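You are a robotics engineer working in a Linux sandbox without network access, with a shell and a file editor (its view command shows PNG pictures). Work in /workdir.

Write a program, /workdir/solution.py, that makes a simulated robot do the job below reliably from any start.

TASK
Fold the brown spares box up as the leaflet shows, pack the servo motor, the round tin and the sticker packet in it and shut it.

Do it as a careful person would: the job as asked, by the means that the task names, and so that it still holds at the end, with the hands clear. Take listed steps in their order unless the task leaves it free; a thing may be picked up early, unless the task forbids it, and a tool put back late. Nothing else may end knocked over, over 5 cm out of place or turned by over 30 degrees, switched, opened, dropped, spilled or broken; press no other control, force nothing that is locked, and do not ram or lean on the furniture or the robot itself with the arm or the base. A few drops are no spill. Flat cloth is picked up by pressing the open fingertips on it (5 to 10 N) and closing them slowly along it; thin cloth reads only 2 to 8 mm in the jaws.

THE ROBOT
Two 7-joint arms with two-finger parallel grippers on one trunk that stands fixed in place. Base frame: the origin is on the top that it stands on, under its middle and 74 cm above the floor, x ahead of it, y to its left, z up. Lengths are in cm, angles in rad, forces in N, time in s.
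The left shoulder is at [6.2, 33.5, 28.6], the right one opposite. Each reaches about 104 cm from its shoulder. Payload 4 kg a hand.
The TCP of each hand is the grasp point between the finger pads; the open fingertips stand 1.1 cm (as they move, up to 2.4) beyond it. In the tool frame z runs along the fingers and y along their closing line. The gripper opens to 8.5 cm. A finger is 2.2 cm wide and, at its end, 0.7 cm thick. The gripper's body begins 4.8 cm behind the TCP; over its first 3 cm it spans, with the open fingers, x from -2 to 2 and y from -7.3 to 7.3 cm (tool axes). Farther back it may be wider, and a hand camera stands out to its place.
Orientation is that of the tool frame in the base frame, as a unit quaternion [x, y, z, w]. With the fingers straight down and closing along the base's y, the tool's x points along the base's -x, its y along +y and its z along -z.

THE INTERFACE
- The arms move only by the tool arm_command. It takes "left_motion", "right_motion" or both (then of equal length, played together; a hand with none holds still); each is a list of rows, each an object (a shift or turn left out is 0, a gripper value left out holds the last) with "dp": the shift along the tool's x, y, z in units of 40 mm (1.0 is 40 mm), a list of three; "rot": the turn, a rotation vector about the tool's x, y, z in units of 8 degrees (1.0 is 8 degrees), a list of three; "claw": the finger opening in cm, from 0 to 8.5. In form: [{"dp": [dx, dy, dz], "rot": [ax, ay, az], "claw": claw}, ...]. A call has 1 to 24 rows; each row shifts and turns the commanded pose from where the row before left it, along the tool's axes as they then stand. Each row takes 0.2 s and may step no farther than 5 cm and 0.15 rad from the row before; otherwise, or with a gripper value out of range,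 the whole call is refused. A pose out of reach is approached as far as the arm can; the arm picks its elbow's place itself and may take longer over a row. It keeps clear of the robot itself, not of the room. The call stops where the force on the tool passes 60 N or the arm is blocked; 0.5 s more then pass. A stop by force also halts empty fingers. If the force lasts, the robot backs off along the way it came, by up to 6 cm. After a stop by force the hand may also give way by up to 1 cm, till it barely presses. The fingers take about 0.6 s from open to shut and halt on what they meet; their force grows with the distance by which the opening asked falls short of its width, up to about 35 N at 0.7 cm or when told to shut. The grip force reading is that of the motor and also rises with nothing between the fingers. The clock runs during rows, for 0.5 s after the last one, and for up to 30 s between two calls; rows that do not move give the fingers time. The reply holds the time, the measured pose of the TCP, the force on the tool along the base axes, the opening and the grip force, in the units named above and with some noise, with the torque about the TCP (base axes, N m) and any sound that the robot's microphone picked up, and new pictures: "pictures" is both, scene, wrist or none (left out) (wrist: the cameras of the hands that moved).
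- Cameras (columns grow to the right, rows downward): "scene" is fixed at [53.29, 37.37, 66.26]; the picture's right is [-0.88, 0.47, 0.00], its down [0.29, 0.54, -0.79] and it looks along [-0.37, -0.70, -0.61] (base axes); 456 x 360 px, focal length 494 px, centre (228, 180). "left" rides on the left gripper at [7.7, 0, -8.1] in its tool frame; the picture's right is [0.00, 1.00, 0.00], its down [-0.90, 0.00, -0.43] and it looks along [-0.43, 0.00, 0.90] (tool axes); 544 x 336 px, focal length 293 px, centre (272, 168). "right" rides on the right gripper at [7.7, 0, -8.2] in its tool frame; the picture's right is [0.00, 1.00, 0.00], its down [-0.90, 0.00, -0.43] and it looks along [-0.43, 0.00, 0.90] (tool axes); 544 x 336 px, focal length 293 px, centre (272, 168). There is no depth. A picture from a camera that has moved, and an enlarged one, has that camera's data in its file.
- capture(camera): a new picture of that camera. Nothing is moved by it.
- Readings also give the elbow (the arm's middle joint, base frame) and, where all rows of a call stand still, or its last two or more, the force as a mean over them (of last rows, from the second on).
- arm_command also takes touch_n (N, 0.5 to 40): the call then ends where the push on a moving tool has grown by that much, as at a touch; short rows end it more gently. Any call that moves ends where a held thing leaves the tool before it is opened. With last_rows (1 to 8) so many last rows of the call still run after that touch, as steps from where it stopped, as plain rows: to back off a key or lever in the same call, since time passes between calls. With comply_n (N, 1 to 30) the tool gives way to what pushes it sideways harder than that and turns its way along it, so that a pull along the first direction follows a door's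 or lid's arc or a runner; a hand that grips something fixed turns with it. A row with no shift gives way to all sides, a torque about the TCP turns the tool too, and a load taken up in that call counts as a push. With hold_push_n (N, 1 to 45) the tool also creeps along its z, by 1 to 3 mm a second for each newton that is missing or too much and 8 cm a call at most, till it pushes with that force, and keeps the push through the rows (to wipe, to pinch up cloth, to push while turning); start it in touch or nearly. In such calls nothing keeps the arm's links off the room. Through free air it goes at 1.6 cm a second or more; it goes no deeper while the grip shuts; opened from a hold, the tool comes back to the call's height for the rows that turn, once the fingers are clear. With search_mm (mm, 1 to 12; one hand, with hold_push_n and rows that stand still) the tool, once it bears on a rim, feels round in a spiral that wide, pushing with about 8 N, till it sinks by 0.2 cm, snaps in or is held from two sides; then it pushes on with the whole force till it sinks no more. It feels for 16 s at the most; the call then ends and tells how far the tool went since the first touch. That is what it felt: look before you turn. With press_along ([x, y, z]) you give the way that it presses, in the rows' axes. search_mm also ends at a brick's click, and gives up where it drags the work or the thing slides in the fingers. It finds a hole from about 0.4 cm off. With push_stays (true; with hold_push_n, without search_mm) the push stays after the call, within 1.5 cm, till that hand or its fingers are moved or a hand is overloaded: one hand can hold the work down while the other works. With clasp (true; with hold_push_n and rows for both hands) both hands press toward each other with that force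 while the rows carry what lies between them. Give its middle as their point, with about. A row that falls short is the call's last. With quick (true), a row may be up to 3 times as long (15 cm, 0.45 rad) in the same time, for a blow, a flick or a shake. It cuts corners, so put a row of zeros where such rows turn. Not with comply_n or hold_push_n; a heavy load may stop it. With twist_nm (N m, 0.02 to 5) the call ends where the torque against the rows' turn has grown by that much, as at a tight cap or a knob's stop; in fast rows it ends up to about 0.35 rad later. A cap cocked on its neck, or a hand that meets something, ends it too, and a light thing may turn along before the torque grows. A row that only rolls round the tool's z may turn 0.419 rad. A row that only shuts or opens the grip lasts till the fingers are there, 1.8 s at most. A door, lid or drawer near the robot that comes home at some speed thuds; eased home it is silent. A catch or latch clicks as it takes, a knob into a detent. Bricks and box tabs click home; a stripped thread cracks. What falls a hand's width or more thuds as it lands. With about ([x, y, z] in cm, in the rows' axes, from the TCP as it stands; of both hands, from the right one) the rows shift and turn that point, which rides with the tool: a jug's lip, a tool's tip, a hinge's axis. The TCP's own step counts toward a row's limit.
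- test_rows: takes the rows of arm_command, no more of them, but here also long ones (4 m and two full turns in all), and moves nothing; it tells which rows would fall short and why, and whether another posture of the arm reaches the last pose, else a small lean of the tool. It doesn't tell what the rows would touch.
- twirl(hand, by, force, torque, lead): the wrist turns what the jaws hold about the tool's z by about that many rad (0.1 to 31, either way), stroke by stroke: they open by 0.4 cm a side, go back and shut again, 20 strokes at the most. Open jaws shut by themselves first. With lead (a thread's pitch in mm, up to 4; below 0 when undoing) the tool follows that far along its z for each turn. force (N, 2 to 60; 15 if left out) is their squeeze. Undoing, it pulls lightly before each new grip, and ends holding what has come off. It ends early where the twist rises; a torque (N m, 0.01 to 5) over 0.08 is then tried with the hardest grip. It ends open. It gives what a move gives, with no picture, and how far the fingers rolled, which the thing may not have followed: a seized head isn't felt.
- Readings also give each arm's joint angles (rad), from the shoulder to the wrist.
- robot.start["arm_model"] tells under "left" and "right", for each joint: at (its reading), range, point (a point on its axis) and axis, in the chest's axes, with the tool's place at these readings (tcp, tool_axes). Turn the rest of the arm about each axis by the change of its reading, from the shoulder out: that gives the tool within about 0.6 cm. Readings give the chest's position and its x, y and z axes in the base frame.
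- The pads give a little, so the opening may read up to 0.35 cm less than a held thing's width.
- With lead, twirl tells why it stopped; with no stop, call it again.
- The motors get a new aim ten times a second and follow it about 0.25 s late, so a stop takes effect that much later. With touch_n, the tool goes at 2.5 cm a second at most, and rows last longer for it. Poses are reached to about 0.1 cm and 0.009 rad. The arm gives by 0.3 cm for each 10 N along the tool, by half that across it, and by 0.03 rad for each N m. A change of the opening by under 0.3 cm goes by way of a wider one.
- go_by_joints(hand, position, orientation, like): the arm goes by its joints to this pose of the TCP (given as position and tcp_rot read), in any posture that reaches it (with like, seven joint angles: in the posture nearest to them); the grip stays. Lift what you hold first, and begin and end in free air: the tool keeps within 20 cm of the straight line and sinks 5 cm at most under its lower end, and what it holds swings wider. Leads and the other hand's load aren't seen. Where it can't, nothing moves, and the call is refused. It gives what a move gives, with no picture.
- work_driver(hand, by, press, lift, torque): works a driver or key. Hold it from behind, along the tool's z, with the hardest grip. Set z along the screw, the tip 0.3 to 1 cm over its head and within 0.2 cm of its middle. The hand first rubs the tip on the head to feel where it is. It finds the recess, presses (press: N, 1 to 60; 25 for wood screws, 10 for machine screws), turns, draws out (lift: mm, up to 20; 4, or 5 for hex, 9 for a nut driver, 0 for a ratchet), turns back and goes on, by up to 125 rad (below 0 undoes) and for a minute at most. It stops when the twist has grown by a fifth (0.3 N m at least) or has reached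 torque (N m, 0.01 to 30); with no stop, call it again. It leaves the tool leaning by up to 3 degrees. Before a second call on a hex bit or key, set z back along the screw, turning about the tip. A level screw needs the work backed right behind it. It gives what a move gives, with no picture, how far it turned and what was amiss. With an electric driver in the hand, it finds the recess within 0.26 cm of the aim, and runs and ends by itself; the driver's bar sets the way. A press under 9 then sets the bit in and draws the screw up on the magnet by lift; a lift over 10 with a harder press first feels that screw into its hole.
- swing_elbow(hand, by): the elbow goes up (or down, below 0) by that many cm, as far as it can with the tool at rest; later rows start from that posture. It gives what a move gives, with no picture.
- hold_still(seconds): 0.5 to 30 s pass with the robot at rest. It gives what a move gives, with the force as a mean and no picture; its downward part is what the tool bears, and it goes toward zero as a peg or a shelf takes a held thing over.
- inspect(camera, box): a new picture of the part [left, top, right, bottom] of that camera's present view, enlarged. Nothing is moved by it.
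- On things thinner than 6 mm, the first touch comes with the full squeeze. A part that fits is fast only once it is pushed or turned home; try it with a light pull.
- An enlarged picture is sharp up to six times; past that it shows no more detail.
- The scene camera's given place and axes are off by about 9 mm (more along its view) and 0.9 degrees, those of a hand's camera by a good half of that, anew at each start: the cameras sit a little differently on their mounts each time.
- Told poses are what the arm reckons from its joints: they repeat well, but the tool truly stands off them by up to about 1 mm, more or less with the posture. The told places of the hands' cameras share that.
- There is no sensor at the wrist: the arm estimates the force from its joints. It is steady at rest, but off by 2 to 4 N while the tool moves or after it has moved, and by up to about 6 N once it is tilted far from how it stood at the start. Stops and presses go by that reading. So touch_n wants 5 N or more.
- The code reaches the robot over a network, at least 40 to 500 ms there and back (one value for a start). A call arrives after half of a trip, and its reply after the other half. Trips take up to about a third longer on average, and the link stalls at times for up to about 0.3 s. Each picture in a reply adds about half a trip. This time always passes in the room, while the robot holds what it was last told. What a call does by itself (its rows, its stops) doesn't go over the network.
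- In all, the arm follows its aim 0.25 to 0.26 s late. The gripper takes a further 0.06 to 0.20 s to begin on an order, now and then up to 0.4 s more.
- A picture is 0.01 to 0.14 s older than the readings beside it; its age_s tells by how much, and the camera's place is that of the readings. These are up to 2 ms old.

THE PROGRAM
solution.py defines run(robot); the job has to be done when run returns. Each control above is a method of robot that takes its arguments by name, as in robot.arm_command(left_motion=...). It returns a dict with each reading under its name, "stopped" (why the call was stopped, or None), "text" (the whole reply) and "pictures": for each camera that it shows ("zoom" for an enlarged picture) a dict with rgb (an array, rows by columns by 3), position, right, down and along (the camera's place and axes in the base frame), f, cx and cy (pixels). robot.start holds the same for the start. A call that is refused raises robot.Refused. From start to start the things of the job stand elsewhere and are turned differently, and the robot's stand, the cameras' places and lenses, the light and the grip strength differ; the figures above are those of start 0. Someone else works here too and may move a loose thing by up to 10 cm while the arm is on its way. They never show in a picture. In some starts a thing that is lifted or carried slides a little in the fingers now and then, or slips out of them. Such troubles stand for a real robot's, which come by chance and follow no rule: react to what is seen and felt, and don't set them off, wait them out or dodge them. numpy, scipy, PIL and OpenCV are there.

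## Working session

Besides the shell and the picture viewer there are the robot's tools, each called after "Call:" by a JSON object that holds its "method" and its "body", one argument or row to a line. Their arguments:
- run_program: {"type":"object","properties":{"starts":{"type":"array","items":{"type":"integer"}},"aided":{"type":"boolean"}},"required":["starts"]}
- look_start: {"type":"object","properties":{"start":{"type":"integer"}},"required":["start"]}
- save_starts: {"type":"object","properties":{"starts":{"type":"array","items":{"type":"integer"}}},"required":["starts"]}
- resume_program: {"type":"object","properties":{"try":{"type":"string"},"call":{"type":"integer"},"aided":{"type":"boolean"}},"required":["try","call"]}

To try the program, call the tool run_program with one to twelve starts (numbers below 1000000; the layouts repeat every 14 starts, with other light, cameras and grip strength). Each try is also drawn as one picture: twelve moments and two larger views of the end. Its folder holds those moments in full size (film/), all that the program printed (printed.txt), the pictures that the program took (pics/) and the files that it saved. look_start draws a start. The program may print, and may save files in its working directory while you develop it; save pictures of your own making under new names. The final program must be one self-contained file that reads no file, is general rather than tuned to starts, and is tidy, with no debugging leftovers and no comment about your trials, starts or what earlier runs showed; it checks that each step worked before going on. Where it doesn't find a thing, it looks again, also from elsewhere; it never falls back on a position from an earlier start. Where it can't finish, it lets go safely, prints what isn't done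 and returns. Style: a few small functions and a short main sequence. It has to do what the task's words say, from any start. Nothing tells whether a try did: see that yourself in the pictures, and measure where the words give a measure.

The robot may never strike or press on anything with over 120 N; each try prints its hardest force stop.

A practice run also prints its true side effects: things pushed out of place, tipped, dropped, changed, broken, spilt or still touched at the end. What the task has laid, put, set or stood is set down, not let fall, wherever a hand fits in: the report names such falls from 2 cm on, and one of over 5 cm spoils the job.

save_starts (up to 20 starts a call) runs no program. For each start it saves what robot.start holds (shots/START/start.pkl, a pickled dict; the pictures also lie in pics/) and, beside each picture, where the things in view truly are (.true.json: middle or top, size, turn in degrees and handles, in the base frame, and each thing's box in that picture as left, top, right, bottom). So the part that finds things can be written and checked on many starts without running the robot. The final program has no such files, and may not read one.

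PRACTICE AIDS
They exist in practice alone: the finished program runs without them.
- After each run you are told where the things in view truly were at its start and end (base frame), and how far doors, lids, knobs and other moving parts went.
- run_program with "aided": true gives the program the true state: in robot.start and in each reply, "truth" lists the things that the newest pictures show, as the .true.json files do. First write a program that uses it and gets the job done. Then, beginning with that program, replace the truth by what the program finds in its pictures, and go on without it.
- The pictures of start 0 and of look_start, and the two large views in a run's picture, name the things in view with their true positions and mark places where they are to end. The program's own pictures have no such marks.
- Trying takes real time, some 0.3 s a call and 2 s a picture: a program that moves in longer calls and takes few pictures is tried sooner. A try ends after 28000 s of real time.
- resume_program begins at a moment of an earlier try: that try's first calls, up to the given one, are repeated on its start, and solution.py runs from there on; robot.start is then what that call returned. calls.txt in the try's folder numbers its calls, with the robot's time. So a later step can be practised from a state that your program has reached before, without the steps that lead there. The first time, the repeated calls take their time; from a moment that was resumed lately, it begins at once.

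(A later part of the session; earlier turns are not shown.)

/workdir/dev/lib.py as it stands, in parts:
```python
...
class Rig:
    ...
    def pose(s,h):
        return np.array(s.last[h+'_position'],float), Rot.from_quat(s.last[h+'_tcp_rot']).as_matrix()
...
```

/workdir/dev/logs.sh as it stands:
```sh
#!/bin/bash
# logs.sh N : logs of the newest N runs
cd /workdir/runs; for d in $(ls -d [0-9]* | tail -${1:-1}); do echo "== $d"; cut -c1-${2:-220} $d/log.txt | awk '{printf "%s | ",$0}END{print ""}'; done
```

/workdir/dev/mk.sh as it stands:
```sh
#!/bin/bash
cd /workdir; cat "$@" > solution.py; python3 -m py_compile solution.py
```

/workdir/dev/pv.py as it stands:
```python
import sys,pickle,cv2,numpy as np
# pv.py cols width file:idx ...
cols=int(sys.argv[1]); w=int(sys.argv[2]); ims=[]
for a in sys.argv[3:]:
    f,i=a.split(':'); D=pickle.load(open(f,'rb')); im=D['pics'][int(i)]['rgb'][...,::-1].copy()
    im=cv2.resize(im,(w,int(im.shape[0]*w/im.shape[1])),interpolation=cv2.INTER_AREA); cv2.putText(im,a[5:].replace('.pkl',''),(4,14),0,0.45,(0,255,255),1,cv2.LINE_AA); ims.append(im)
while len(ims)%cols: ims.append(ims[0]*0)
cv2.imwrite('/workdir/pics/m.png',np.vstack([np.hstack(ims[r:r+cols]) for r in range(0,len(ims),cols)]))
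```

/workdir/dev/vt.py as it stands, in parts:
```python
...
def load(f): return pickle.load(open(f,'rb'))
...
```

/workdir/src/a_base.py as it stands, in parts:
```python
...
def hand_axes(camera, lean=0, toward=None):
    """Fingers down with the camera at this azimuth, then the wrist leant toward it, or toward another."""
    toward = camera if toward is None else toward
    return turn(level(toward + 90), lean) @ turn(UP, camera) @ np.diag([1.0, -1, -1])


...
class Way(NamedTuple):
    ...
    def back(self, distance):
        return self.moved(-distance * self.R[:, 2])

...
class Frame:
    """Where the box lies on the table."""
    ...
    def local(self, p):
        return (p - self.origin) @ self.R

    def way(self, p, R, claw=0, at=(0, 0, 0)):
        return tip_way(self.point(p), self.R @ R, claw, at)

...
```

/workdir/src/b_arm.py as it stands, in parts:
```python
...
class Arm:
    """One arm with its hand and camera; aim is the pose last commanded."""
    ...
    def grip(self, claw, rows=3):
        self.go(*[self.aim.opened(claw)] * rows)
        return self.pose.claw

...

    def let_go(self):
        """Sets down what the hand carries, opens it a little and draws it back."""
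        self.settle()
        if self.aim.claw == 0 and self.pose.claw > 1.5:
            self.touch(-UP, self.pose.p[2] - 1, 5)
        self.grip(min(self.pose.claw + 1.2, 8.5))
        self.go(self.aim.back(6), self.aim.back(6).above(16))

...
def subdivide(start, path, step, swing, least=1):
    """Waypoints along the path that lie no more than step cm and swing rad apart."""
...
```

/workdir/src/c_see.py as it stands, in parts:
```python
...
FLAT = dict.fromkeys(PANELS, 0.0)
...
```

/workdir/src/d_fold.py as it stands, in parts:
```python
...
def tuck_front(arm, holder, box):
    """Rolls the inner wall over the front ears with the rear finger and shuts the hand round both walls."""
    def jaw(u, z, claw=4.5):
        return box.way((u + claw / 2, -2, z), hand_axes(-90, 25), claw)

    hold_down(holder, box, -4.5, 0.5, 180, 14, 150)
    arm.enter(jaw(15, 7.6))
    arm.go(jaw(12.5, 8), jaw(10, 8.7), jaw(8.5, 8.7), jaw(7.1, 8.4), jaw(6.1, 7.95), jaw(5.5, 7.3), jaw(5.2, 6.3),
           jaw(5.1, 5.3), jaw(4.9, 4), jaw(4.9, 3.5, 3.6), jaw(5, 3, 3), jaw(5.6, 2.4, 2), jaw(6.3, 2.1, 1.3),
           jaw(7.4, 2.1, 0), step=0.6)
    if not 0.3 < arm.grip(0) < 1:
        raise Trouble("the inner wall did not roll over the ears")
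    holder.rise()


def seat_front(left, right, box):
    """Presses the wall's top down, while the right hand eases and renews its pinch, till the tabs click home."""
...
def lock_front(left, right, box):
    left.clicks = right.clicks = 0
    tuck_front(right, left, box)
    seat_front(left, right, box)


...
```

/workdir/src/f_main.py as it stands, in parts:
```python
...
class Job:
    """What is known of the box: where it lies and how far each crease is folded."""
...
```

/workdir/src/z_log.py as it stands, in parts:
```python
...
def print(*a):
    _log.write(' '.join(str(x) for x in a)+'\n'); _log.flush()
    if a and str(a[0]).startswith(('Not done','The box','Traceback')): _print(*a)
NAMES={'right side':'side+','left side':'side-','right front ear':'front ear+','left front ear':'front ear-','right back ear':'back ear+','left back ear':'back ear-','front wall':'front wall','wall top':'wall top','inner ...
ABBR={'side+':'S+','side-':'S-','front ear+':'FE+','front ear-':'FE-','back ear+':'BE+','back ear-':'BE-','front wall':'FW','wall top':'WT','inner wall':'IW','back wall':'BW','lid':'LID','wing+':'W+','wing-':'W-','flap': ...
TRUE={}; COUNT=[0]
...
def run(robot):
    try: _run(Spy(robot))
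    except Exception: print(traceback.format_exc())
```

Call:
{"method": "run_program", "body": {
  "starts": [14,15,16]
}}

```text
start 14: the program ran to its end; ended at 660 s after 222 calls; force stops 1, the hardest at 60 N; side effects: spares front is still touched; spares inner is still touched; picture: runs/045_start14/film.png
truly, at the start (base frame, cm): brown spares box middle [29.2, -21.8, 0.1], turned 103.0 degrees; servo motor middle [26.9, -43.4, 1.0], turned 102.0 degrees; brown spares box inside top [29.0, -21.9, 0.2], turned 103.0 degrees; round tin middle [38.1, -45.8, 1.0], turned -90.0 degrees; sticker packet middle [18.6, -44.9, 0.9], turned 147.0 degrees; brown spares box right front ear middle [36.7, -9.1, 0.1], turned to -0.0 degrees (shut 90.0, open 0.0); brown spares box inner wall middle [44.6, -18.3, 0.1], turned to -0.0 degrees (shut 90.0, open 0.0); brown spares box wall top middle [41.8, -19.0, 0.1], turned to -0.0 degrees (shut 90.0, open 0.0); brown spares box front wall middle [39.0, -19.6, 0.1], turned to -0.0 degrees (shut 90.0, open 0.0); brown spares box right side middle [26.8, -11.4, 0.1], turned to -0.0 degrees (shut 90.0, open 0.0); brown spares box left front ear middle [41.4, -30.0, 0.1], turned to -0.0 degrees (shut 90.0, open 0.0); brown spares box left side middle [31.5, -32.3, 0.1], turned to -0.0 degrees (shut 90.0, open 0.0)
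truly, at the end (base frame, cm): brown spares box middle [36.0, -19.7, 8.4], turned 89.0 degrees; servo motor middle [26.9, -43.4, 1.0], turned 102.0 degrees; brown spares box inside top [35.8, -19.7, 8.4], turned 89.0 degrees; round tin middle [38.1, -45.8, 1.0], turned -90.0 degrees; sticker packet middle [18.6, -44.9, 0.9], turned 147.0 degrees; brown spares box wall top middle [41.5, -19.8, 15.8], turned to 34.2 degrees (shut 90.0, open 0.0); brown spares box inner wall middle [40.6, -19.8, 13.5], turned to 114.1 degrees (shut 90.0, open 0.0); brown spares box front wall middle [42.4, -19.8, 13.1], turned to 88.2 degrees (shut 90.0, open 0.0); brown spares box left front ear middle [42.1, -25.0, 13.0], turned to 89.5 degrees (shut 90.0, open 0.0); brown spares box right back ear middle [28.5, -14.4, 8.8], turned to 93.9 degrees (shut 90.0, open 0.0); brown spares box right front ear middle [42.2, -14.6, 13.0], turned to 89.5 degrees (shut 90.0, open 0.0); brown spares box right side middle [35.3, -11.6, 10.9], turned to 90.0 degrees (shut 90.0, open 0.0); brown spares box left side middle [35.1, -27.8, 10.9], turned to 90.0 degrees (shut 90.0, open 0.0); brown spares box left back ear middle [28.4, -24.9, 8.8], turned to 93.4 degrees (shut 90.0, open 0.0); brown spares box back wall middle [26.3, -19.6, 5.5], turned to 1.2 degrees (shut 90.0, open 0.0); brown spares box lid middle [16.8, -19.5, 3.0], turned to 1.5 degrees (shut 90.0, open 0.0)
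truly, parts that move: brown spares box right front ear turns from 90 (shut) to 0 (open) degrees: -0 at the start, -17.2 to 161.5 on the way, 89.5 at the end; brown spares box inner wall turns from 90 (shut) to 0 (open) degrees: -0 at the start, -0.1 to 141.6 on the way, 114.1 at the end; brown spares box wall top turns from 90 (shut) to 0 (open) degrees: -0 at the start, -0.1 to 53.3 on the way, 34.2 at the end; brown spares box front wall turns from 90 (shut) to 0 (open) degrees: -0 at the start, -0 to 90.5 on the way, 88.2 at the end; brown spares box right side turns from 90 (shut) to 0 (open) degrees: -0 at the start, -0 to 145.3 on the way, 90 at the end; brown spares box left front ear turns from 90 (shut) to 0 (open) degrees: -0 at the start, -23.4 to 156.1 on the way, 89.5 at the end; brown spares box left side turns from 90 (shut) to 0 (open) degrees: -0 at the start, -0 to 147.4 on the way, 90 at the end; brown spares box left back ear turns from 90 (shut) to 0 (open) degrees: 0 at the start, -23.4 to 160.1 on the way, 93.4 at the end
Not done: folding the tray, folding the lid, packing, shutting the box (the right arm was stopped in row 9 (left hand): the force on the tool passed its limit at 60 N (the readings are from after the stop); the commanded pose is now the measured one).

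start 15: the program ran to its end; ended at 102 s after 40 calls; force stops 0; side effects: none; picture: runs/045_start15/film.png
truly, at the start (base frame, cm): brown spares box middle [25.2, -27.7, 0.1], turned 110.0 degrees; servo motor middle [40.3, -48.0, 1.0], turned -19.0 degrees; brown spares box inside top [25.1, -27.7, 0.2], turned 110.0 degrees; round tin middle [30.9, -51.2, 1.0], turned -116.0 degrees; sticker packet middle [19.1, -51.6, 0.9], turned -176.0 degrees; brown spares box left front ear middle [38.4, -34.3, 0.1], turned to -0.0 degrees (shut 90.0, open 0.0); brown spares box left side middle [28.9, -37.8, 0.1], turned to -0.0 degrees (shut 90.0, open 0.0); brown spares box inner wall middle [40.1, -22.3, 0.1], turned to -0.0 degrees (shut 90.0, open 0.0); brown spares box wall top middle [37.5, -23.3, 0.1], turned to -0.0 degrees (shut 90.0, open 0.0); brown spares box right front ear middle [31.1, -14.2, 0.1], turned to -0.0 degrees (shut 90.0, open 0.0); brown spares box left back ear middle [19.4, -41.2, 0.1], turned to 0.0 degrees (shut 90.0, open 0.0); brown spares box front wall middle [34.7, -24.3, 0.1], turned to -0.0 degrees (shut 90.0, open 0.0); brown spares box back wall middle [15.7, -31.1, 0.1], turned to -0.0 degrees (shut 90.0, open 0.0)
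truly, at the end (base frame, cm): brown spares box middle [34.0, -19.3, 0.1], turned 103.0 degrees; servo motor middle [40.3, -48.0, 1.0], turned -19.0 degrees; brown spares box inside top [33.8, -19.3, 0.2], turned 103.0 degrees; round tin middle [30.9, -51.2, 1.0], turned -116.0 degrees; sticker packet middle [19.1, -51.6, 0.9], turned -176.0 degrees; brown spares box left back ear middle [26.5, -31.9, 0.1], turned to 0.2 degrees (shut 90.0, open 0.0); brown spares box left side middle [36.3, -29.7, 0.1], turned to 0.2 degrees (shut 90.0, open 0.0); brown spares box right side middle [31.6, -8.8, 0.1], turned to 0.2 degrees (shut 90.0, open 0.0); red t-shirt middle [22.5, 19.8, 2.6], its own corners (two of the hem, then the upper outer ends) [[28.0, 22.1, 0.6], [25.4, 17.4, 0.2], [21.6, 23.1, 0.1], [22.6, 5.2, 0.7]], the middle of its top edge [18.5, 16.0, 0.2], 20% lying open; brown spares box right front ear middle [41.5, -6.5, 0.1], turned to 0.3 degrees (shut 90.0, open 0.0); brown spares box left lid wing middle [16.4, -33.3, 0.1], turned to 0.0 degrees (shut 90.0, open 0.0); brown spares box back wall middle [24.1, -21.5, 0.1], turned to -0.0 degrees (shut 90.0, open 0.0); brown spares box right back ear middle [21.8, -11.0, 0.1], turned to 0.6 degrees (shut 90.0, open 0.0); brown spares box left front ear middle [46.2, -27.5, 0.1], turned to 0.1 degrees (shut 90.0, open 0.0); brown spares box lid middle [14.6, -23.7, 0.1], turned to -0.0 degrees (shut 90.0, open 0.0); brown spares box front wall middle [43.8, -17.0, 0.1], turned to 0.0 degrees (shut 90.0, open 0.0)
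truly, parts that move: brown spares box left front ear turns from 90 (shut) to 0 (open) degrees: -0 at the start, -0 to 0.1 on the way, 0.1 at the end; brown spares box left side turns from 90 (shut) to 0 (open) degrees: -0 at the start, -0 to 0.2 on the way, 0.2 at the end; brown spares box inner wall turns from 90 (shut) to 0 (open) degrees: -0 at the start, -0 to -0 on the way, 0 at the end; brown spares box wall top turns from 90 (shut) to 0 (open) degrees: -0 at the start, -0 to -0 on the way, -0 at the end; brown spares box right front ear turns from 90 (shut) to 0 (open) degrees: -0 at the start, -0 to 0.3 on the way, 0.3 at the end; brown spares box left back ear turns from 90 (shut) to 0 (open) degrees: 0 at the start, 0 to 0.2 on the way, 0.2 at the end; brown spares box front wall turns from 90 (shut) to 0 (open) degrees: -0 at the start, -0 to 0.1 on the way, 0 at the end; brown spares box back wall turns from 90 (shut) to 0 (open) degrees: -0 at the start, -0 to -0 on the way, -0 at the end
Not done: laying the card out, folding the tray, folding the lid, packing, shutting the box (the box is not seen in the shape that it should have).

start 16: the program ran to its end; ended at 957 s after 368 calls; force stops 0; side effects: none; picture: runs/045_start16/film.png
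truly, at the start (base frame, cm): brown spares box middle [30.6, -19.0, 0.1], turned 102.0 degrees; servo motor middle [38.6, -39.1, 1.0], turned -164.0 degrees; brown spares box inside top [30.5, -19.0, 0.2], turned 102.0 degrees; round tin middle [29.8, -38.2, 1.0], turned 153.0 degrees; sticker packet middle [17.9, -38.8, 0.9], turned -51.0 degrees; brown spares box right front ear middle [38.3, -6.4, 0.1], turned to -0.0 degrees (shut 90.0, open 0.0); brown spares box right side middle [28.4, -8.4, 0.1], turned to -0.0 degrees (shut 90.0, open 0.0); brown spares box front wall middle [40.5, -16.8, 0.1], turned to -0.0 degrees (shut 90.0, open 0.0); brown spares box left side middle [32.9, -29.5, 0.1], turned to -0.0 degrees (shut 90.0, open 0.0); brown spares box wall top middle [43.3, -16.2, 0.1], turned to -0.0 degrees (shut 90.0, open 0.0); brown spares box inner wall middle [46.1, -15.6, 0.1], turned to -0.0 degrees (shut 90.0, open 0.0); brown spares box left front ear middle [42.8, -27.3, 0.1], turned to -0.0 degrees (shut 90.0, open 0.0); brown spares box left back ear middle [23.0, -31.6, 0.1], turned to 0.0 degrees (shut 90.0, open 0.0); brown spares box right back ear middle [18.5, -10.6, 0.1], turned to 0.0 degrees (shut 90.0, open 0.0); brown spares box back wall middle [20.7, -21.1, 0.1], turned to -0.0 degrees (shut 90.0, open 0.0); brown spares box left lid wing middle [12.9, -32.8, 0.1], turned to 0.0 degrees (shut 90.0, open 0.0)
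truly, at the end (base frame, cm): brown spares box left lid wing middle [37.1, -24.5, 3.3], turned to 95.5 degrees (shut 90.0, open 0.0); brown spares box left side middle [37.3, -25.1, 2.8], turned to 90.0 degrees (shut 90.0, open 0.0); brown spares box right lid wing middle [36.8, -9.3, 3.3], turned to 91.6 degrees (shut 90.0, open 0.0); brown spares box right side middle [37.0, -8.9, 2.8], turned to 90.1 degrees (shut 90.0, open 0.0); brown spares box lid middle [36.6, -17.0, 5.4], turned to 92.6 degrees (shut 90.0, open 0.0); brown spares box back wall middle [29.6, -17.1, 2.8], turned to 87.8 degrees (shut 90.0, open 0.0); brown spares box wall top middle [44.4, -16.8, 5.4], turned to 88.5 degrees (shut 90.0, open 0.0); brown spares box lid flap middle [43.8, -16.8, 3.1], turned to 87.3 degrees (shut 90.0, open 0.0); brown spares box inner wall middle [44.1, -16.8, 2.8], turned to 90.8 degrees (shut 90.0, open 0.0); brown spares box front wall middle [44.6, -16.8, 2.8], turned to 89.5 degrees (shut 90.0, open 0.0); red t-shirt middle [22.5, 29.8, 2.6], its own corners (two of the hem, then the upper outer ends) [[28.0, 32.1, 0.6], [25.4, 27.4, 0.2], [21.6, 33.1, 0.1], [22.6, 15.2, 0.7]], the middle of its top edge [18.5, 26.0, 0.2], 20% lying open
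truly, parts that move: brown spares box right front ear turns from 90 (shut) to 0 (open) degrees: -0 at the start, -14.7 to 159.8 on the way, 89.6 at the end; brown spares box right side turns from 90 (shut) to 0 (open) degrees: -0 at the start, -0 to 145 on the way, 90.1 at the end; brown spares box front wall turns from 90 (shut) to 0 (open) degrees: -0 at the start, -0.1 to 90.5 on the way, 89.5 at the end; brown spares box left side turns from 90 (shut) to 0 (open) degrees: -0 at the start, -0 to 146.6 on the way, 90 at the end; brown spares box wall top turns from 90 (shut) to 0 (open) degrees: -0 at the start, -0 to 90.2 on the way, 88.5 at the end; brown spares box inner wall turns from 90 (shut) to 0 (open) degrees: -0 at the start, -0 to 125.9 on the way, 90.8 at the end; brown spares box left front ear turns from 90 (shut) to 0 (open) degrees: -0 at the start, -21 to 158.2 on the way, 89.6 at the end; brown spares box left back ear turns from 90 (shut) to 0 (open) degrees: 0 at the start, -21 to 160.2 on the way, 89.5 at the end
The box is folded, packed and shut.
```

```bash
cd /workdir; dev/logs.sh 3; sed -n 185,230p runs/045_start14/calls.txt | cut -c1-150; ls runs/045_start14 runs/045_start15
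```

```text
== 045_start14
[8] [ 29.2 -21.9  12.7] q0.58 | [8] [ 29.8 -21.6  12.5] q0.55 | [26] [ 29.3 -22.   12.9] q0.61 | [26] [ 29.3 -22.   12.9] q0.62 | [31] lost | [37] [ 30.9 -18.6  14.4] q0.15 | [37] [ 35.2 -17.5   3.2] q0.61 | [43] lost | [48] [ 34.8 -16.4   0.9] q0.63 | [48] [ 34.8 -16.4   0.9] q0.63 | [86] [ 34.7 -16.5   1.7] q0.96 S+=88 | [106] [ 34.8 -16.6   1.6] q0.88 S-=89 | [123] [ 34.8 -16.6   1.7] q0.90 S+=80 BE+=92 | [140] [ 34.9 -16.7   1.5] q0.92 S-=80 BE-=94 | [157] [ 34.9 -16.8   1.4] q0.96 FE+=97 | [174] [ 34.9 -16.9   1.3] q1.00 FE-=92 | [189] [ 34.9 -16.9   1.1] q1.00 S+=89 S-=90 | [209] [ 35.  -17.1   1.5] q0.99 FW=35 IW=52 | [217] stopped in row 9 (left hand): the force on the tool passed its limit at 60 N (the readings are from  | Not done: folding the tray, folding the lid, packing, shutting the box (the right arm was stopped in row 9 (left hand): the force on the tool passed its limit at 60 N (the readings are from after the stop); the commanded | 
== 045_start15
[8] [ 25.1 -27.7  19.3] q0.71 | [8] [ 25.1 -27.7  19.3] q0.71 | [18] [ 23.7 -27.5  12.3] q0.09 | [18] [ 33.7 -19.6  12.5] q0.50 | [36] [ 23.8 -26.9  13.1] q0.06 | [36] [ 34.3 -19.   12.5] q0.37 | Not done: laying the card out, folding the tray, folding the lid, packing, shutting the box (the box is not seen in the shape that it should have). | 
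== 045_start16
[8] [ 31.  -18.9  11.7] q0.87 | [13] lost | [15] lost | [20] [ 31.3 -17.1   6.7] q0.21 | [20] [ 35.4 -16.8   3.2] q0.84 | [26] lost | [31] [ 35.1 -16.2   1.1] q0.89 | [69] [ 35.  -16.3   1.4] q1.00 S+=88 | [89] [ 35.1 -16.2   1.3] q0.95 S-=87 | [106] [ 35.2 -16.2   1.5] q0.95 S+=80 BE+=91 | [123] [ 35.2 -16.3   1.2] q0.96 S-=79 BE-=92 | [140] [ 35.2 -16.4   1.2] q0.96 FE+=96 | [157] [ 35.3 -16.5   1.2] q1.00 FE-=94 | [172] [ 35.2 -16.5   1.1] q1.00 S+=89 S-=89 | [192] [ 35.2 -16.7   1.3] q0.97 FW=37 IW=50 | [211] lost | [211] heard: click, click | [221] [ 35.5 -16.9   1.5] q0.99 FW=91 | [239] [ 36.6 -16.6   1.7] q0.88 BW=76 | [246] [ 36.4 -16.9   1.5] q0.85 W+=95 | [246] [ 36.4 -16.9   1.5] q0.84 W+=95 | [258] [ 36.7 -16.8   1.5] q0.90 W-=99 | [277] [ 36.9 -16.8   1.2] q0.92 BW=30 FL=60 | [278] servo mot [0.4 9.5] 90 d12.6 | [281] servo mot [ 48.4 -59.7] 133 d16.9 | [284] servo mot [0.2 9.5] 90 d11.9 | [287] servo mot [0. 0.] 0 dinf | [290] servo mot [ 38.4 -38.7] 16 d0.7 | [293] servo mot [ 38.5 -38.7] 16 d0.4 | [302] servo mot [ 33.7 -19.7] 0 d0.2 | [303] round tin [ 29.9 -37.9] 0 d0.4 | [306] round tin [ 29.8 -38.2] 0 d0.4 | [315] round tin [ 39.6 -16.6] 0 d0.4 | [316] sticker p [ 18.3 -39.2] 135 d1.0 | [319] sticker p [ 17.8 -38.8] 129 d0.1 | [328] sticker p [ 37.4 -36.7] 180 d0.2 | [331] sticker p [ 37.4 -36.7] 180 d0.2 | [340] sticker p [ 33.4 -13.7] 180 d0.1 | [344] [ 36.9 -16.9   1.3] q0.92 BW=30 | [368] [ 36.6 -16.9   0.9] q0.97 BW=92 LID=87 | The box is folded, packed and shut. | 
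185 544.1 s arm_command
186 544.4 s capture
187 546.7 s go_by_joints
188 549.0 s arm_command
189 549.3 s capture
190 563.1 s go_by_joints
191 565.1 s arm_command
192 567.3 s arm_command
193 569.2 s arm_command
194 573.7 s go_by_joints
195 575.8 s arm_command
196 580.4 s arm_command
197 582.3 s arm_command
198 586.1 s arm_command
199 589.9 s hold_still
200 591.9 s arm_command
201 595.4 s arm_command
202 596.6 s arm_command
203 598.5 s arm_command
204 601.2 s go_by_joints
205 603.2 s arm_command
206 603.5 s capture
207 616.0 s go_by_joints
208 618.1 s arm_command
209 618.4 s capture
210 632.2 s go_by_joints
211 634.4 s arm_command
212 636.7 s arm_command
213 638.5 s arm_command
214 641.1 s go_by_joints
215 642.8 s arm_command
216 648.4 s arm_command
217 651.1 s arm_command
218 652.7 s arm_command
219 655.0 s arm_command
220 656.2 s arm_command
221 658.1 s arm_command
222 660.4 s arm_command
runs/045_start14:
calls.txt
film
film.png
log.txt
pics
printed.txt
solution.py
v008_look.pkl
v026_look.pkl
v037_look.pkl
v048_look.pkl
v086_look.pkl
v106_look.pkl
v123_look.pkl
v140_look.pkl
v157_look.pkl
v174_look.pkl
v189_look.pkl
v209_look.pkl

runs/045_start15:
calls.txt
film
film.png
log.txt
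pics
printed.txt
solution.py
v008_look.pkl
v018_look.pkl
v036_look.pkl
```

View /workdir/runs/045_start14/film.png

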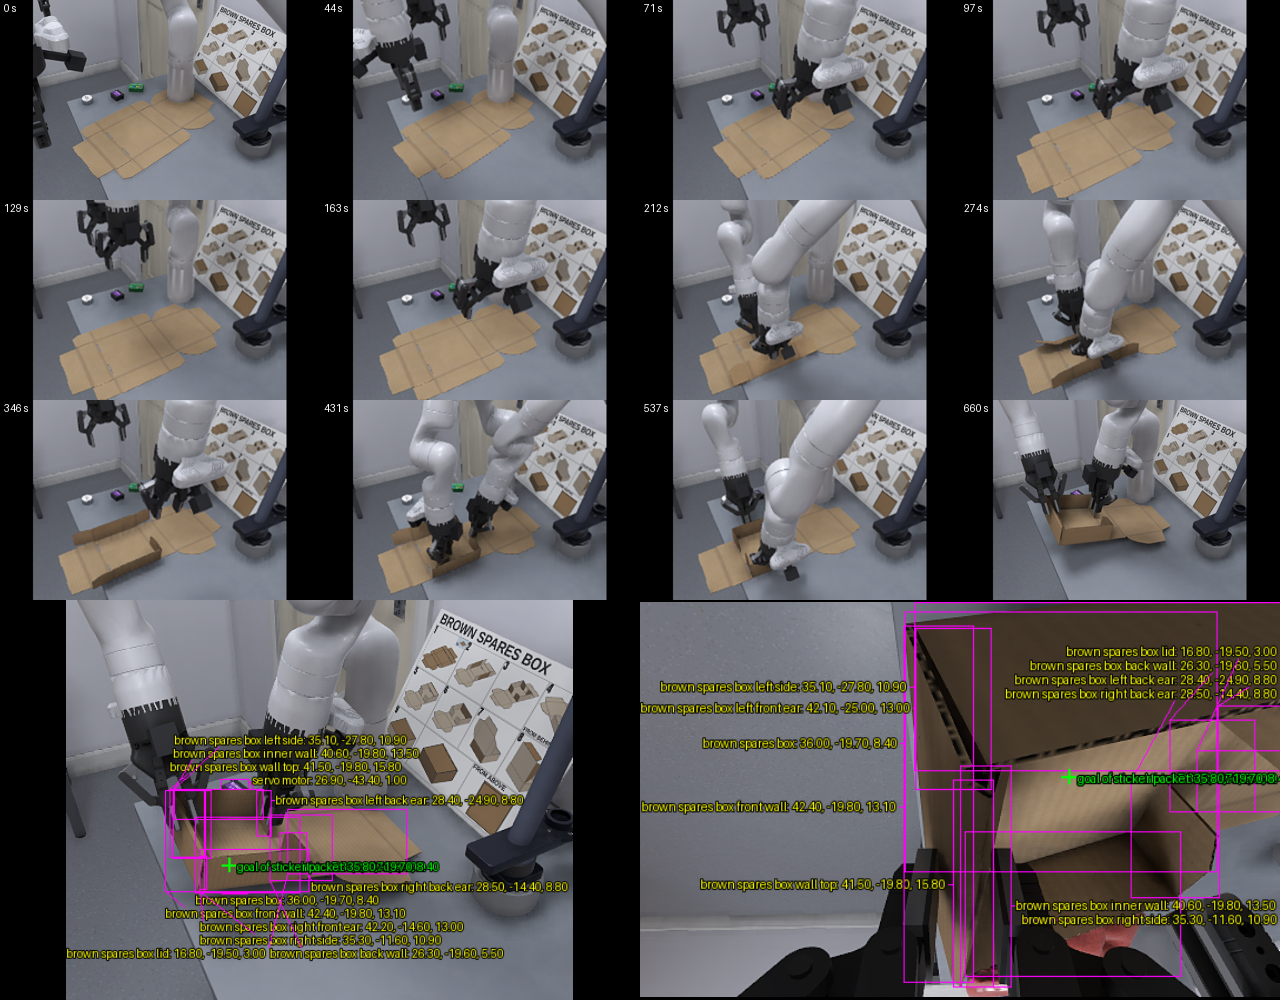

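```bash
cd /workdir; r=runs/045_start16; python3 dev/pv.py 3 544 $r/v278_thing.pkl:0 $r/v281_thing.pkl:0 $r/v284_thing.pkl:0 $r/v287_thing.pkl:0 $r/v290_thing.pkl:0 $r/v293_thing.pkl:0 runs/045_start14/v209_look.pkl:0 runs/045_start14/v209_look.pkl:1 $r/v192_look.pkl:0; ls runs/045_start14/film
```

```text
00_0s.png
01_44s.png
02_71s.png
03_97s.png
04_129s.png
05_163s.png
06_212s.png
07_274s.png
08_346s.png
09_431s.png
10_537s.png
11_660s.png
```

View /workdir/pics/m.png

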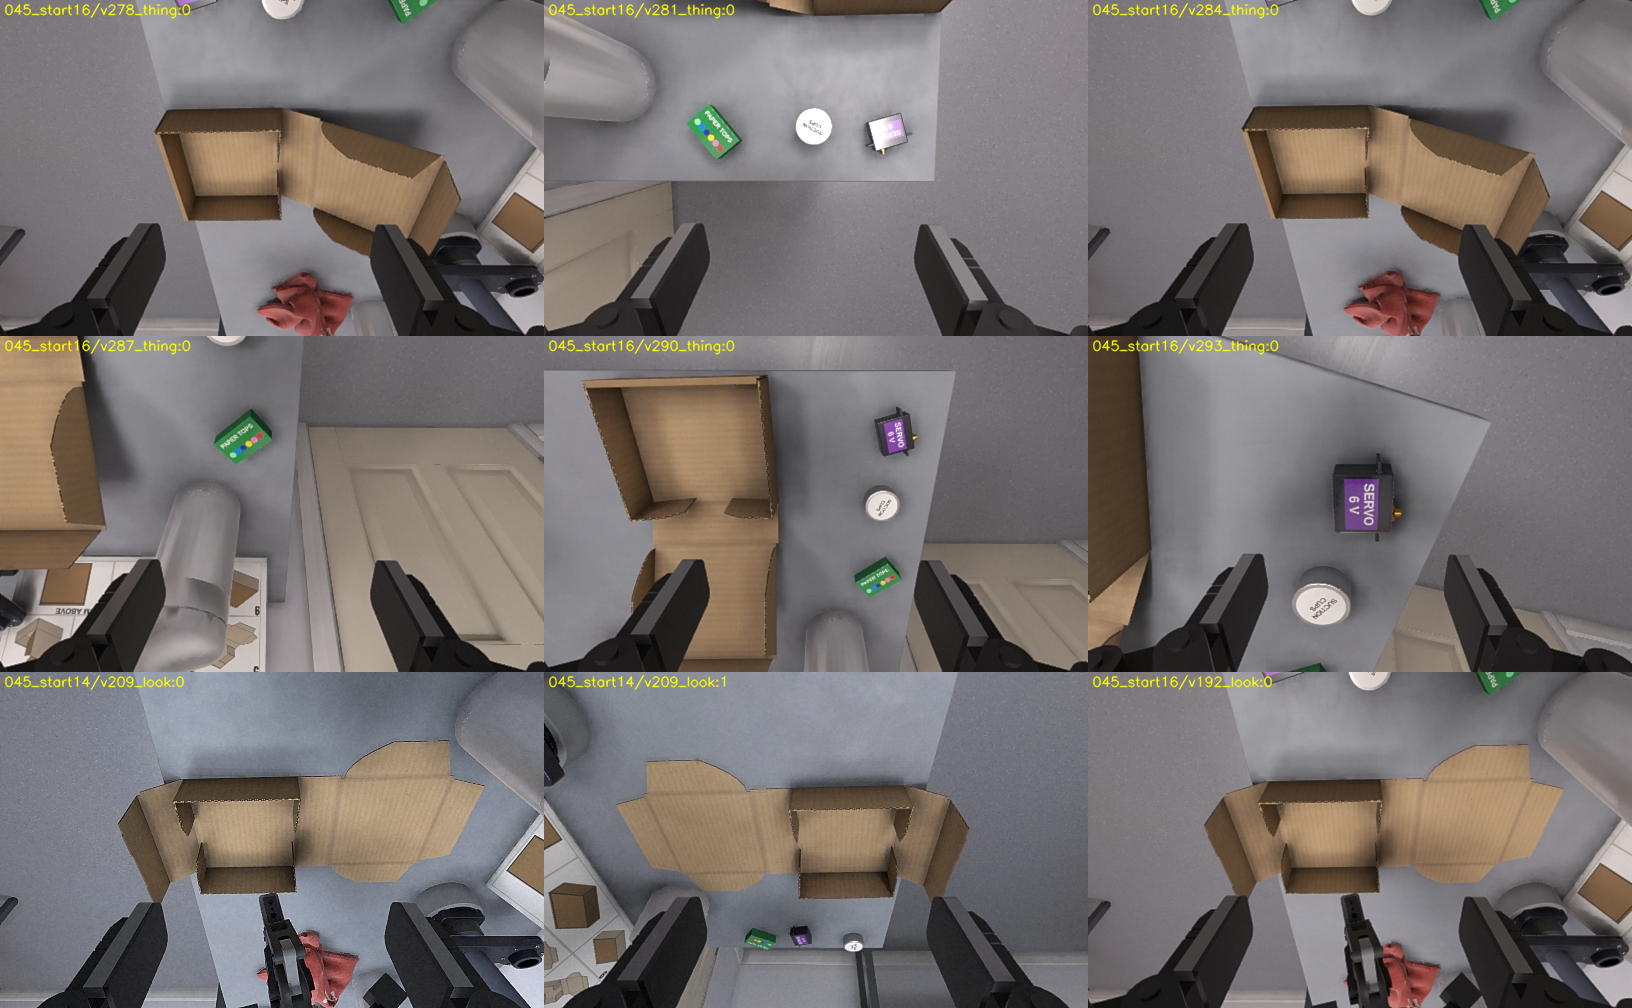

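```bash
cd /workdir; python3 - <<'E'
import pickle
for f in ('runs/045_start14/v209_look.pkl','runs/045_start16/v192_look.pkl'):
    D=pickle.load(open(f,'rb')); print(D['got'][0],{k:round(float(v)) for k,v in D['got'][1].items()},D['mounts'])
E
cat > src/z_trace.py <<'E'
SAID={}
def short(arms,label='',cams=('right',)):
    for c in cams: arms[0].robot.capture(camera=c)
    f={v:TRUE[k]['now'] for k,v in NAMES.items() if k in TRUE}; out=[]; b=TRUE['brown spares box']
    for k,v in f.items():
        if abs(v-SAID.get(k,0))>1.5: SAID[k]=v; out.append(f'{ABBR[k]}={v:.0f}')
    for k,v,t in (('x',b['centre'][0],0.15),('y',b['centre'][1],0.15),('az',b['yaw']-90,0.9),('tilt',b['tilt'],0.9)):
        if abs(v-SAID.get(k,0))>t: SAID[k]=v; out.append(f'{k}={v:.1f}')
    print(label,*out,*[f'{h[0]}{np.round(F)}' for h,F in FORCE.items() if np.linalg.norm(F)>5])
FORCE={}
_note=Arm.note
def note(s,r):
    _note(s,r)
    for h in('left','right'): FORCE[h]=np.array(r[h+'_ft_force'])
Arm.note=note
_go=Arm.go
TRACE=[]
def go(s,*path,**k):
    if not TRACE: return _go(s,*path,**k)
    if all(w is path[0] or (np.allclose(w.p,path[0].p) and w.claw==path[0].claw) for w in path):
        r=_go(s,*path,**k); short([s],f'{s.name[0]}z{s.pose.p[2]:.1f}o{s.pose.claw:.1f}',TRACE); return r
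    for i,w in enumerate(path):
        r=_go(s,w,**k); short([s],f'{i}',TRACE)
    return r
Arm.go=go
def bare(robot,pose,fold=None,mounts=None):
    job=Job.__new__(Job); job.left,job.right=job.arms=Arm(robot,'left',1),Arm(robot,'right',-1)
    job.box=Frame(*pose); job.fold={**FLAT,**(fold or {})}
    if mounts: job.left.mount[:],job.right.mount[:]=mounts
    return job
E
cat > src/z_x.py <<'E'
def _run(robot):
    job=bare(robot,(35.02,-17.06,1.5))
    TRACE[:]=['right']
    lock_front(job.left,job.right,job.box)
E
dev/mk.sh src/[a-f]_*.py src/z_log.py src/z_trace.py src/z_x.py
```

```text
[ 34.98843301 -17.06305487   1.54963182] {'front wall': 35, 'wall top': 0, 'inner wall': 52, 'back wall': 0, 'lid': 0, 'flap': 0, 'side+': 90, 'front ear+': 98, 'back ear+': 93, 'wing+': 0, 'side-': 90, 'front ear-': 92, 'back ear-': 94, 'wing-': 0} [array([-0.18562605, -0.12415722,  0.58200058, -0.18947718, -0.12149297,
        0.08463214]), array([ 0.09287345,  0.09332035,  0.75201548, -0.21356459, -0.63046121,
        0.03567548])]
[ 35.24199126 -16.74612442   1.28683417] {'front wall': 37, 'wall top': 0, 'inner wall': 50, 'back wall': 0, 'lid': 0, 'flap': 0, 'side+': 89, 'front ear+': 97, 'back ear+': 92, 'wing+': 0, 'side-': 89, 'front ear-': 95, 'back ear-': 93, 'wing-': 0} [array([ 0.25452029, -0.05419008, -0.04624625, -0.23127596, -0.32767813,
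       -0.09009644]), array([-0.15643456,  0.3570827 ,  0.23661657,  0.14928195, -0.16390146,
       -0.11012069])]
```

Call:
{"method": "resume_program", "body": {
  "try": "runs/045_start14",
  "call": 209,
  "aided": true
}}

```text
start 14: the program ran to its end; ended at 678 s after 45 calls; force stops 0; side effects: spares is still touched; spares front is still touched; spares roll is still touched; spares inner is still touched; picture: runs/046_start14/film.png
truly, at the start (base frame, cm): brown spares box middle [29.2, -21.8, 0.1], turned 103.0 degrees; servo motor middle [26.9, -43.4, 1.0], turned 102.0 degrees; brown spares box inside top [29.0, -21.9, 0.2], turned 103.0 degrees; round tin middle [38.1, -45.8, 1.0], turned -90.0 degrees; sticker packet middle [18.6, -44.9, 0.9], turned 147.0 degrees; brown spares box right front ear middle [36.7, -9.1, 0.1], turned to -0.0 degrees (shut 90.0, open 0.0); brown spares box inner wall middle [44.6, -18.3, 0.1], turned to -0.0 degrees (shut 90.0, open 0.0); brown spares box wall top middle [41.8, -19.0, 0.1], turned to -0.0 degrees (shut 90.0, open 0.0); brown spares box front wall middle [39.0, -19.6, 0.1], turned to -0.0 degrees (shut 90.0, open 0.0); brown spares box right side middle [26.8, -11.4, 0.1], turned to -0.0 degrees (shut 90.0, open 0.0); brown spares box left front ear middle [41.4, -30.0, 0.1], turned to -0.0 degrees (shut 90.0, open 0.0); brown spares box left side middle [31.5, -32.3, 0.1], turned to -0.0 degrees (shut 90.0, open 0.0)
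truly, at the end (base frame, cm): brown spares box middle [35.5, -17.7, 0.1], turned 91.0 degrees; servo motor middle [26.9, -43.4, 1.0], turned 102.0 degrees; brown spares box inside top [35.4, -17.7, 0.2], turned 91.0 degrees; round tin middle [38.1, -45.8, 1.0], turned -90.0 degrees; sticker packet middle [18.6, -44.9, 0.9], turned 147.0 degrees; brown spares box inner wall middle [41.5, -17.5, 5.0], turned to 111.4 degrees (shut 90.0, open 0.0); brown spares box wall top middle [44.0, -17.5, 5.6], turned to 7.7 degrees (shut 90.0, open 0.0); brown spares box front wall middle [43.5, -17.5, 2.7], turned to 79.7 degrees (shut 90.0, open 0.0); brown spares box left front ear middle [42.9, -22.6, 2.7], turned to 89.2 degrees (shut 90.0, open 0.0); brown spares box right back ear middle [28.4, -12.6, 2.6], turned to 94.6 degrees (shut 90.0, open 0.0); brown spares box left back ear middle [28.7, -23.1, 2.7], turned to 94.0 degrees (shut 90.0, open 0.0); brown spares box back wall middle [25.4, -17.9, 0.1], turned to 0.1 degrees (shut 90.0, open 0.0); brown spares box right front ear middle [42.5, -12.4, 2.7], turned to 93.6 degrees (shut 90.0, open 0.0); brown spares box right side middle [35.4, -9.6, 2.8], turned to 91.5 degrees (shut 90.0, open 0.0); brown spares box left side middle [35.7, -25.7, 2.8], turned to 90.3 degrees (shut 90.0, open 0.0); brown spares box lid middle [15.7, -18.1, 0.1], turned to -0.1 degrees (shut 90.0, open 0.0)
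truly, parts that move: brown spares box right front ear turns from 90 (shut) to 0 (open) degrees: -0 at the start, -17.2 to 161.5 on the way, 93.6 at the end; brown spares box inner wall turns from 90 (shut) to 0 (open) degrees: -0 at the start, -0.1 to 114.1 on the way, 111.4 at the end; brown spares box wall top turns from 90 (shut) to 0 (open) degrees: -0 at the start, -0.1 to 13.3 on the way, 7.7 at the end; brown spares box front wall turns from 90 (shut) to 0 (open) degrees: -0 at the start, -0 to 80.2 on the way, 79.7 at the end; brown spares box right side turns from 90 (shut) to 0 (open) degrees: -0 at the start, -0 to 145.3 on the way, 91.5 at the end; brown spares box left front ear turns from 90 (shut) to 0 (open) degrees: -0 at the start, -23.4 to 156.1 on the way, 89.2 at the end; brown spares box left side turns from 90 (shut) to 0 (open) degrees: -0 at the start, -0 to 147.4 on the way, 90.3 at the end; brown spares box left back ear turns from 90 (shut) to 0 (open) degrees: 0 at the start, -23.4 to 160.1 on the way, 94 at the end
Traceback (most recent call last):
  File "solution.py", line 1041, in run
    try: _run(Spy(robot))
         ~~~~^^^^^^^^^^^^
  File "solution.py", line 1076, in _run
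    lock_front(job.left,job.right,job.box)
    ~~~~~~~~~~^^^^^^^^^^^^^^^^^^^^^^^^^^^^
  File "solution.py", line 657, in lock_front
    tuck_front(right, left, box)
    ~~~~~~~~~~^^^^^^^^^^^^^^^^^^
  File "solution.py", line 634, in tuck_front
    raise Trouble("the inner wall did not roll over the ears")
<run_path>.Trouble: the inner wall did not roll over the ears
```

```bash
cd /workdir; dev/logs.sh 1
```

```text
== 046_start14
0 S+=87 S-=89 FE+=95 FE-=92 BE+=95 BE-=94 FW=34 WT=4 IW=49 x=34.8 y=-17.1 az=1.0 | 1 | lz2.7o0.0 l[-2.  5. 15.] | 0 l[-1.  4. 15.] | 1 l[-1.  5. 16.] | 0 FW=40 IW=54 l[-1.  5. 16.] | 1 FW=53 IW=58 l[-1.  5. 16.] | 2 FW=59 WT=6 IW=63 l[-0.  5. 16.] | 3 FW=66 IW=69 l[-1.  4. 16.] | 4 FW=71 WT=8 IW=73 l[-0.  4. 17.] | 5 FW=74 IW=80 l[-0.  4. 16.] | 6 WT=11 IW=92 y=-17.3 l[-0.  4. 16.] | 7 S+=91 FW=76 IW=105 l[-0.  4. 16.] r[ 1. -1.  5.] | 8 S-=90 FE+=93 FE-=90 WT=9 IW=108 az=2.0 l[-0.  3. 16.] r[-10.   2.  23.] | 9 FW=78 WT=5 IW=112 l[ 0.  3. 15.] r[-4.  3. 31.] | [36] F right [-6.  1. 45.] [ 41.4 -19.7   6.7] | 10 FE+=95 FE-=92 l[ 0.  3. 14.] r[-6.  1. 45.] | 11 FW=80 IW=114 x=35.1 l[ 2.  2. 15.] r[-10.  10.  29.] | 12 x=35.3 y=-17.6 az=1.0 l[ 4. -0. 15.] r[-15.   8.  23.] | 13 FE-=91 x=35.6 l[ 6. -2. 14.] r[-15.   6.  18.] | rz4.5o4.7 WT=8 IW=111 l[ 6. -2. 15.] r[0. 3. 9.] | Traceback (most recent call last): |   File "solution.py", line 1041, in run |     try: _run(Spy(robot)) |          ~~~~^^^^^^^^^^^^ |   File "solution.py", line 1076, in _run |     lock_front(job.left,job.right,job.box) |     ~~~~~~~~~~^^^^^^^^^^^^^^^^^^^^^^^^^^^^ |   File "solution.py", line 657, in lock_front |     tuck_front(right, left, box) |     ~~~~~~~~~~^^^^^^^^^^^^^^^^^^ |   File "solution.py", line 634, in tuck_front |     raise Trouble("the inner wall did not roll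 over the ears") | <run_path>.Trouble: the inner wall did not roll over the ears |  | 
```

```bash
cd /workdir; cat > src/z_x.py <<'E'
def _run(robot):
    import pickle
    job=bare(robot,(34.98843301,-17.06305487,1.54963182)); box=job.box; arm=job.right
    def jaw(u, z, claw=4.5):
        return box.way((u + claw / 2, -2, z), hand_axes(-90, 25), claw)
    ways=subdivide(jaw(15,7.6),[jaw(12.5, 8), jaw(10, 8.7), jaw(8.5, 8.7), jaw(7.1, 8.4), jaw(6.1, 7.95), jaw(5.5, 7.3), jaw(5.2, 6.3),
           jaw(5.1, 5.3), jaw(4.9, 4), jaw(4.9, 3.5, 3.6), jaw(5, 3, 3), jaw(5.6, 2.4, 2), jaw(6.3, 2.1, 1.3),
           jaw(7.4, 2.1, 0)],0.6,0.12)
    arm.aim=ways[23]; short([arm],'start',('right','scene'))
    for i,w in enumerate(ways[24:]):
        s=arm.run([w]); short([arm],f'{i+1} {box.local(arm.pose.p)} o{arm.pose.claw}',('right',))
        if s: break
    short([arm],'end',('left','scene'))
E
dev/mk.sh src/[a-f]_*.py src/z_log.py src/z_trace.py src/z_x.py
```

```text
(no output)
```

Call:
{"method": "resume_program", "body": {
  "try": "runs/045_start14",
  "call": 216,
  "aided": true
}}

```text
start 14: the program ran to its end; ended at 661 s after 16 calls; force stops 0; side effects: spares is still touched; spares inner is still touched; picture: runs/047_start14/film.png
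truly, at the start (base frame, cm): brown spares box middle [29.2, -21.8, 0.1], turned 103.0 degrees; servo motor middle [26.9, -43.4, 1.0], turned 102.0 degrees; brown spares box inside top [29.0, -21.9, 0.2], turned 103.0 degrees; round tin middle [38.1, -45.8, 1.0], turned -90.0 degrees; sticker packet middle [18.6, -44.9, 0.9], turned 147.0 degrees; brown spares box right front ear middle [36.7, -9.1, 0.1], turned to -0.0 degrees (shut 90.0, open 0.0); brown spares box inner wall middle [44.6, -18.3, 0.1], turned to -0.0 degrees (shut 90.0, open 0.0); brown spares box wall top middle [41.8, -19.0, 0.1], turned to -0.0 degrees (shut 90.0, open 0.0); brown spares box front wall middle [39.0, -19.6, 0.1], turned to -0.0 degrees (shut 90.0, open 0.0); brown spares box right side middle [26.8, -11.4, 0.1], turned to -0.0 degrees (shut 90.0, open 0.0); brown spares box left front ear middle [41.4, -30.0, 0.1], turned to -0.0 degrees (shut 90.0, open 0.0); brown spares box left side middle [31.5, -32.3, 0.1], turned to -0.0 degrees (shut 90.0, open 0.0)
truly, at the end (base frame, cm): brown spares box middle [34.9, -17.2, 0.1], turned 92.0 degrees; servo motor middle [26.9, -43.4, 1.0], turned 102.0 degrees; brown spares box inside top [34.8, -17.2, 0.2], turned 92.0 degrees; sticker packet middle [18.6, -44.9, 0.9], turned 147.0 degrees; brown spares box wall top middle [43.2, -17.0, 5.6], turned to 9.5 degrees (shut 90.0, open 0.0); brown spares box inner wall middle [40.8, -17.1, 4.9], turned to 110.9 degrees (shut 90.0, open 0.0); brown spares box left front ear middle [42.3, -22.2, 2.7], turned to 89.5 degrees (shut 90.0, open 0.0); brown spares box front wall middle [42.8, -17.0, 2.7], turned to 80.8 degrees (shut 90.0, open 0.0); brown spares box right back ear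 middle [27.8, -12.2, 2.7], turned to 94.6 degrees (shut 90.0, open 0.0); brown spares box left back ear middle [28.0, -22.7, 2.7], turned to 94.0 degrees (shut 90.0, open 0.0); brown spares box back wall middle [24.8, -17.5, 0.1], turned to 0.2 degrees (shut 90.0, open 0.0); brown spares box right side middle [34.7, -9.2, 2.8], turned to 91.2 degrees (shut 90.0, open 0.0); brown spares box left side middle [35.1, -25.3, 2.8], turned to 90.5 degrees (shut 90.0, open 0.0); brown spares box right front ear middle [41.9, -11.9, 2.7], turned to 91.7 degrees (shut 90.0, open 0.0); brown spares box lid middle [15.1, -17.8, 0.1], turned to -0.2 degrees (shut 90.0, open 0.0); brown spares box right lid wing middle [14.4, -8.0, 0.1], turned to 0.1 degrees (shut 90.0, open 0.0)
truly, parts that move: brown spares box right front ear turns from 90 (shut) to 0 (open) degrees: -0 at the start, -0 to 94.8 on the way, 91.7 at the end; brown spares box inner wall turns from 90 (shut) to 0 (open) degrees: -0 at the start, -0 to 113.6 on the way, 110.9 at the end; brown spares box wall top turns from 90 (shut) to 0 (open) degrees: -0 at the start, -0 to 12.1 on the way, 9.5 at the end; brown spares box front wall turns from 90 (shut) to 0 (open) degrees: -0 at the start, -0 to 80.9 on the way, 80.8 at the end; brown spares box right side turns from 90 (shut) to 0 (open) degrees: -0 at the start, -0 to 91.3 on the way, 91.2 at the end; brown spares box left front ear turns from 90 (shut) to 0 (open) degrees: -0 at the start, -0 to 91.8 on the way, 89.5 at the end; brown spares box left side turns from 90 (shut) to 0 (open) degrees: -0 at the start, -0 to 90.7 on the way, 90.5 at the end; brown spares box left back ear turns from 90 (shut) to 0 (open) degrees: 94 at the start, 94 to 94 on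 the way, 94 at the end
```

```bash
cd /workdir; dev/logs.sh 1; ls runs/047*/pics | grep png | tr '\n' ' '
```

```text
== 047_start14
start S+=91 S-=90 FE+=93 FE-=90 BE+=95 BE-=94 FW=76 WT=12 IW=105 x=34.9 y=-17.2 az=1.0 l[ 0.  4. 15.] | 1 [ 7.3 -2.9  7.3] o4.61 l[ 1.  4. 15.] r[-1.  1. 12.] | 2 [ 7.1 -2.8  7.1] o4.75 WT=9 IW=108 l[-0.  5. 17.] r[-3.  1. 20.] | 3 [ 6.6 -2.7  6.8] o5.04 IW=110 l[-0.  5. 17.] r[-9.  1. 23.] | 4 [ 6.5 -2.8  6.8] o4.28 FW=79 WT=5 IW=114 az=2.0 l[ 0.  4. 17.] r[-7.  1. 31.] | [13] lost | 5 [ 6.7 -3.   7. ] o3.6 FW=81 WT=10 IW=111 l[-0.  5. 16.] | end l[-0.  5. 16.] | 
264_right.png 265_scene.png 267_right.png 269_right.png 271_right.png 273_right.png 275_right.png 276_left.png 277_scene.png 
```

```bash
cd /workdir; python3 - <<'E'
def sub(f,a,b):
    s=open(f).read(); assert s.count(a)==1,(f,a,s.count(a)); open(f,'w').write(s.replace(a,b))
sub('src/d_fold.py','''           jaw(5.1, 5.3), jaw(4.9, 4), jaw(4.9, 3.5, 3.6), jaw(5, 3, 3), jaw(5.6, 2.4, 2), jaw(6.3, 2.1, 1.3),
           jaw(7.4, 2.1, 0), step=0.6)''','''           jaw(4.9, 5.5), jaw(4.3, 5.2), jaw(3.5, 5.1), jaw(3.9, 4.5, 4), jaw(4.4, 3.8, 3.5), jaw(5, 3.1, 2.9),
           jaw(5.7, 2.5, 2), jaw(6.3, 2.1, 1.3), jaw(7.4, 2.1, 0), step=0.6)''')
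sub('src/d_fold.py','"""Rolls the inner wall over the front ears with the rear finger and shuts the hand round both walls."""',
 '"""The front finger sets the front wall upright while the rear one rolls the inner wall down over the ears."""')
sub('src/b_arm.py','''    def let_go(self):
        """Sets down what the hand carries, opens it a little and draws it back."""''','''    def let_go(self, wider=1.2):
        """Sets down what the hand carries, opens it and draws it back."""''')
sub('src/b_arm.py','self.grip(min(self.pose.claw + 1.2, 8.5))','self.grip(min(self.pose.claw + wider, 8.5))')
E
cat > src/z_x.py <<'E'
def _run(robot):
    job=bare(robot,(35.02,-17.06,1.5))
    TRACE[:]=['right']
    tuck_front(job.right,job.left,job.box)
    TRACE[:]=[]
    seat_front(job.left,job.right,job.box); short(job.arms,'end')
E
dev/mk.sh src/[a-f]_*.py src/z_log.py src/z_trace.py src/z_x.py
```

```text
(no output)
```

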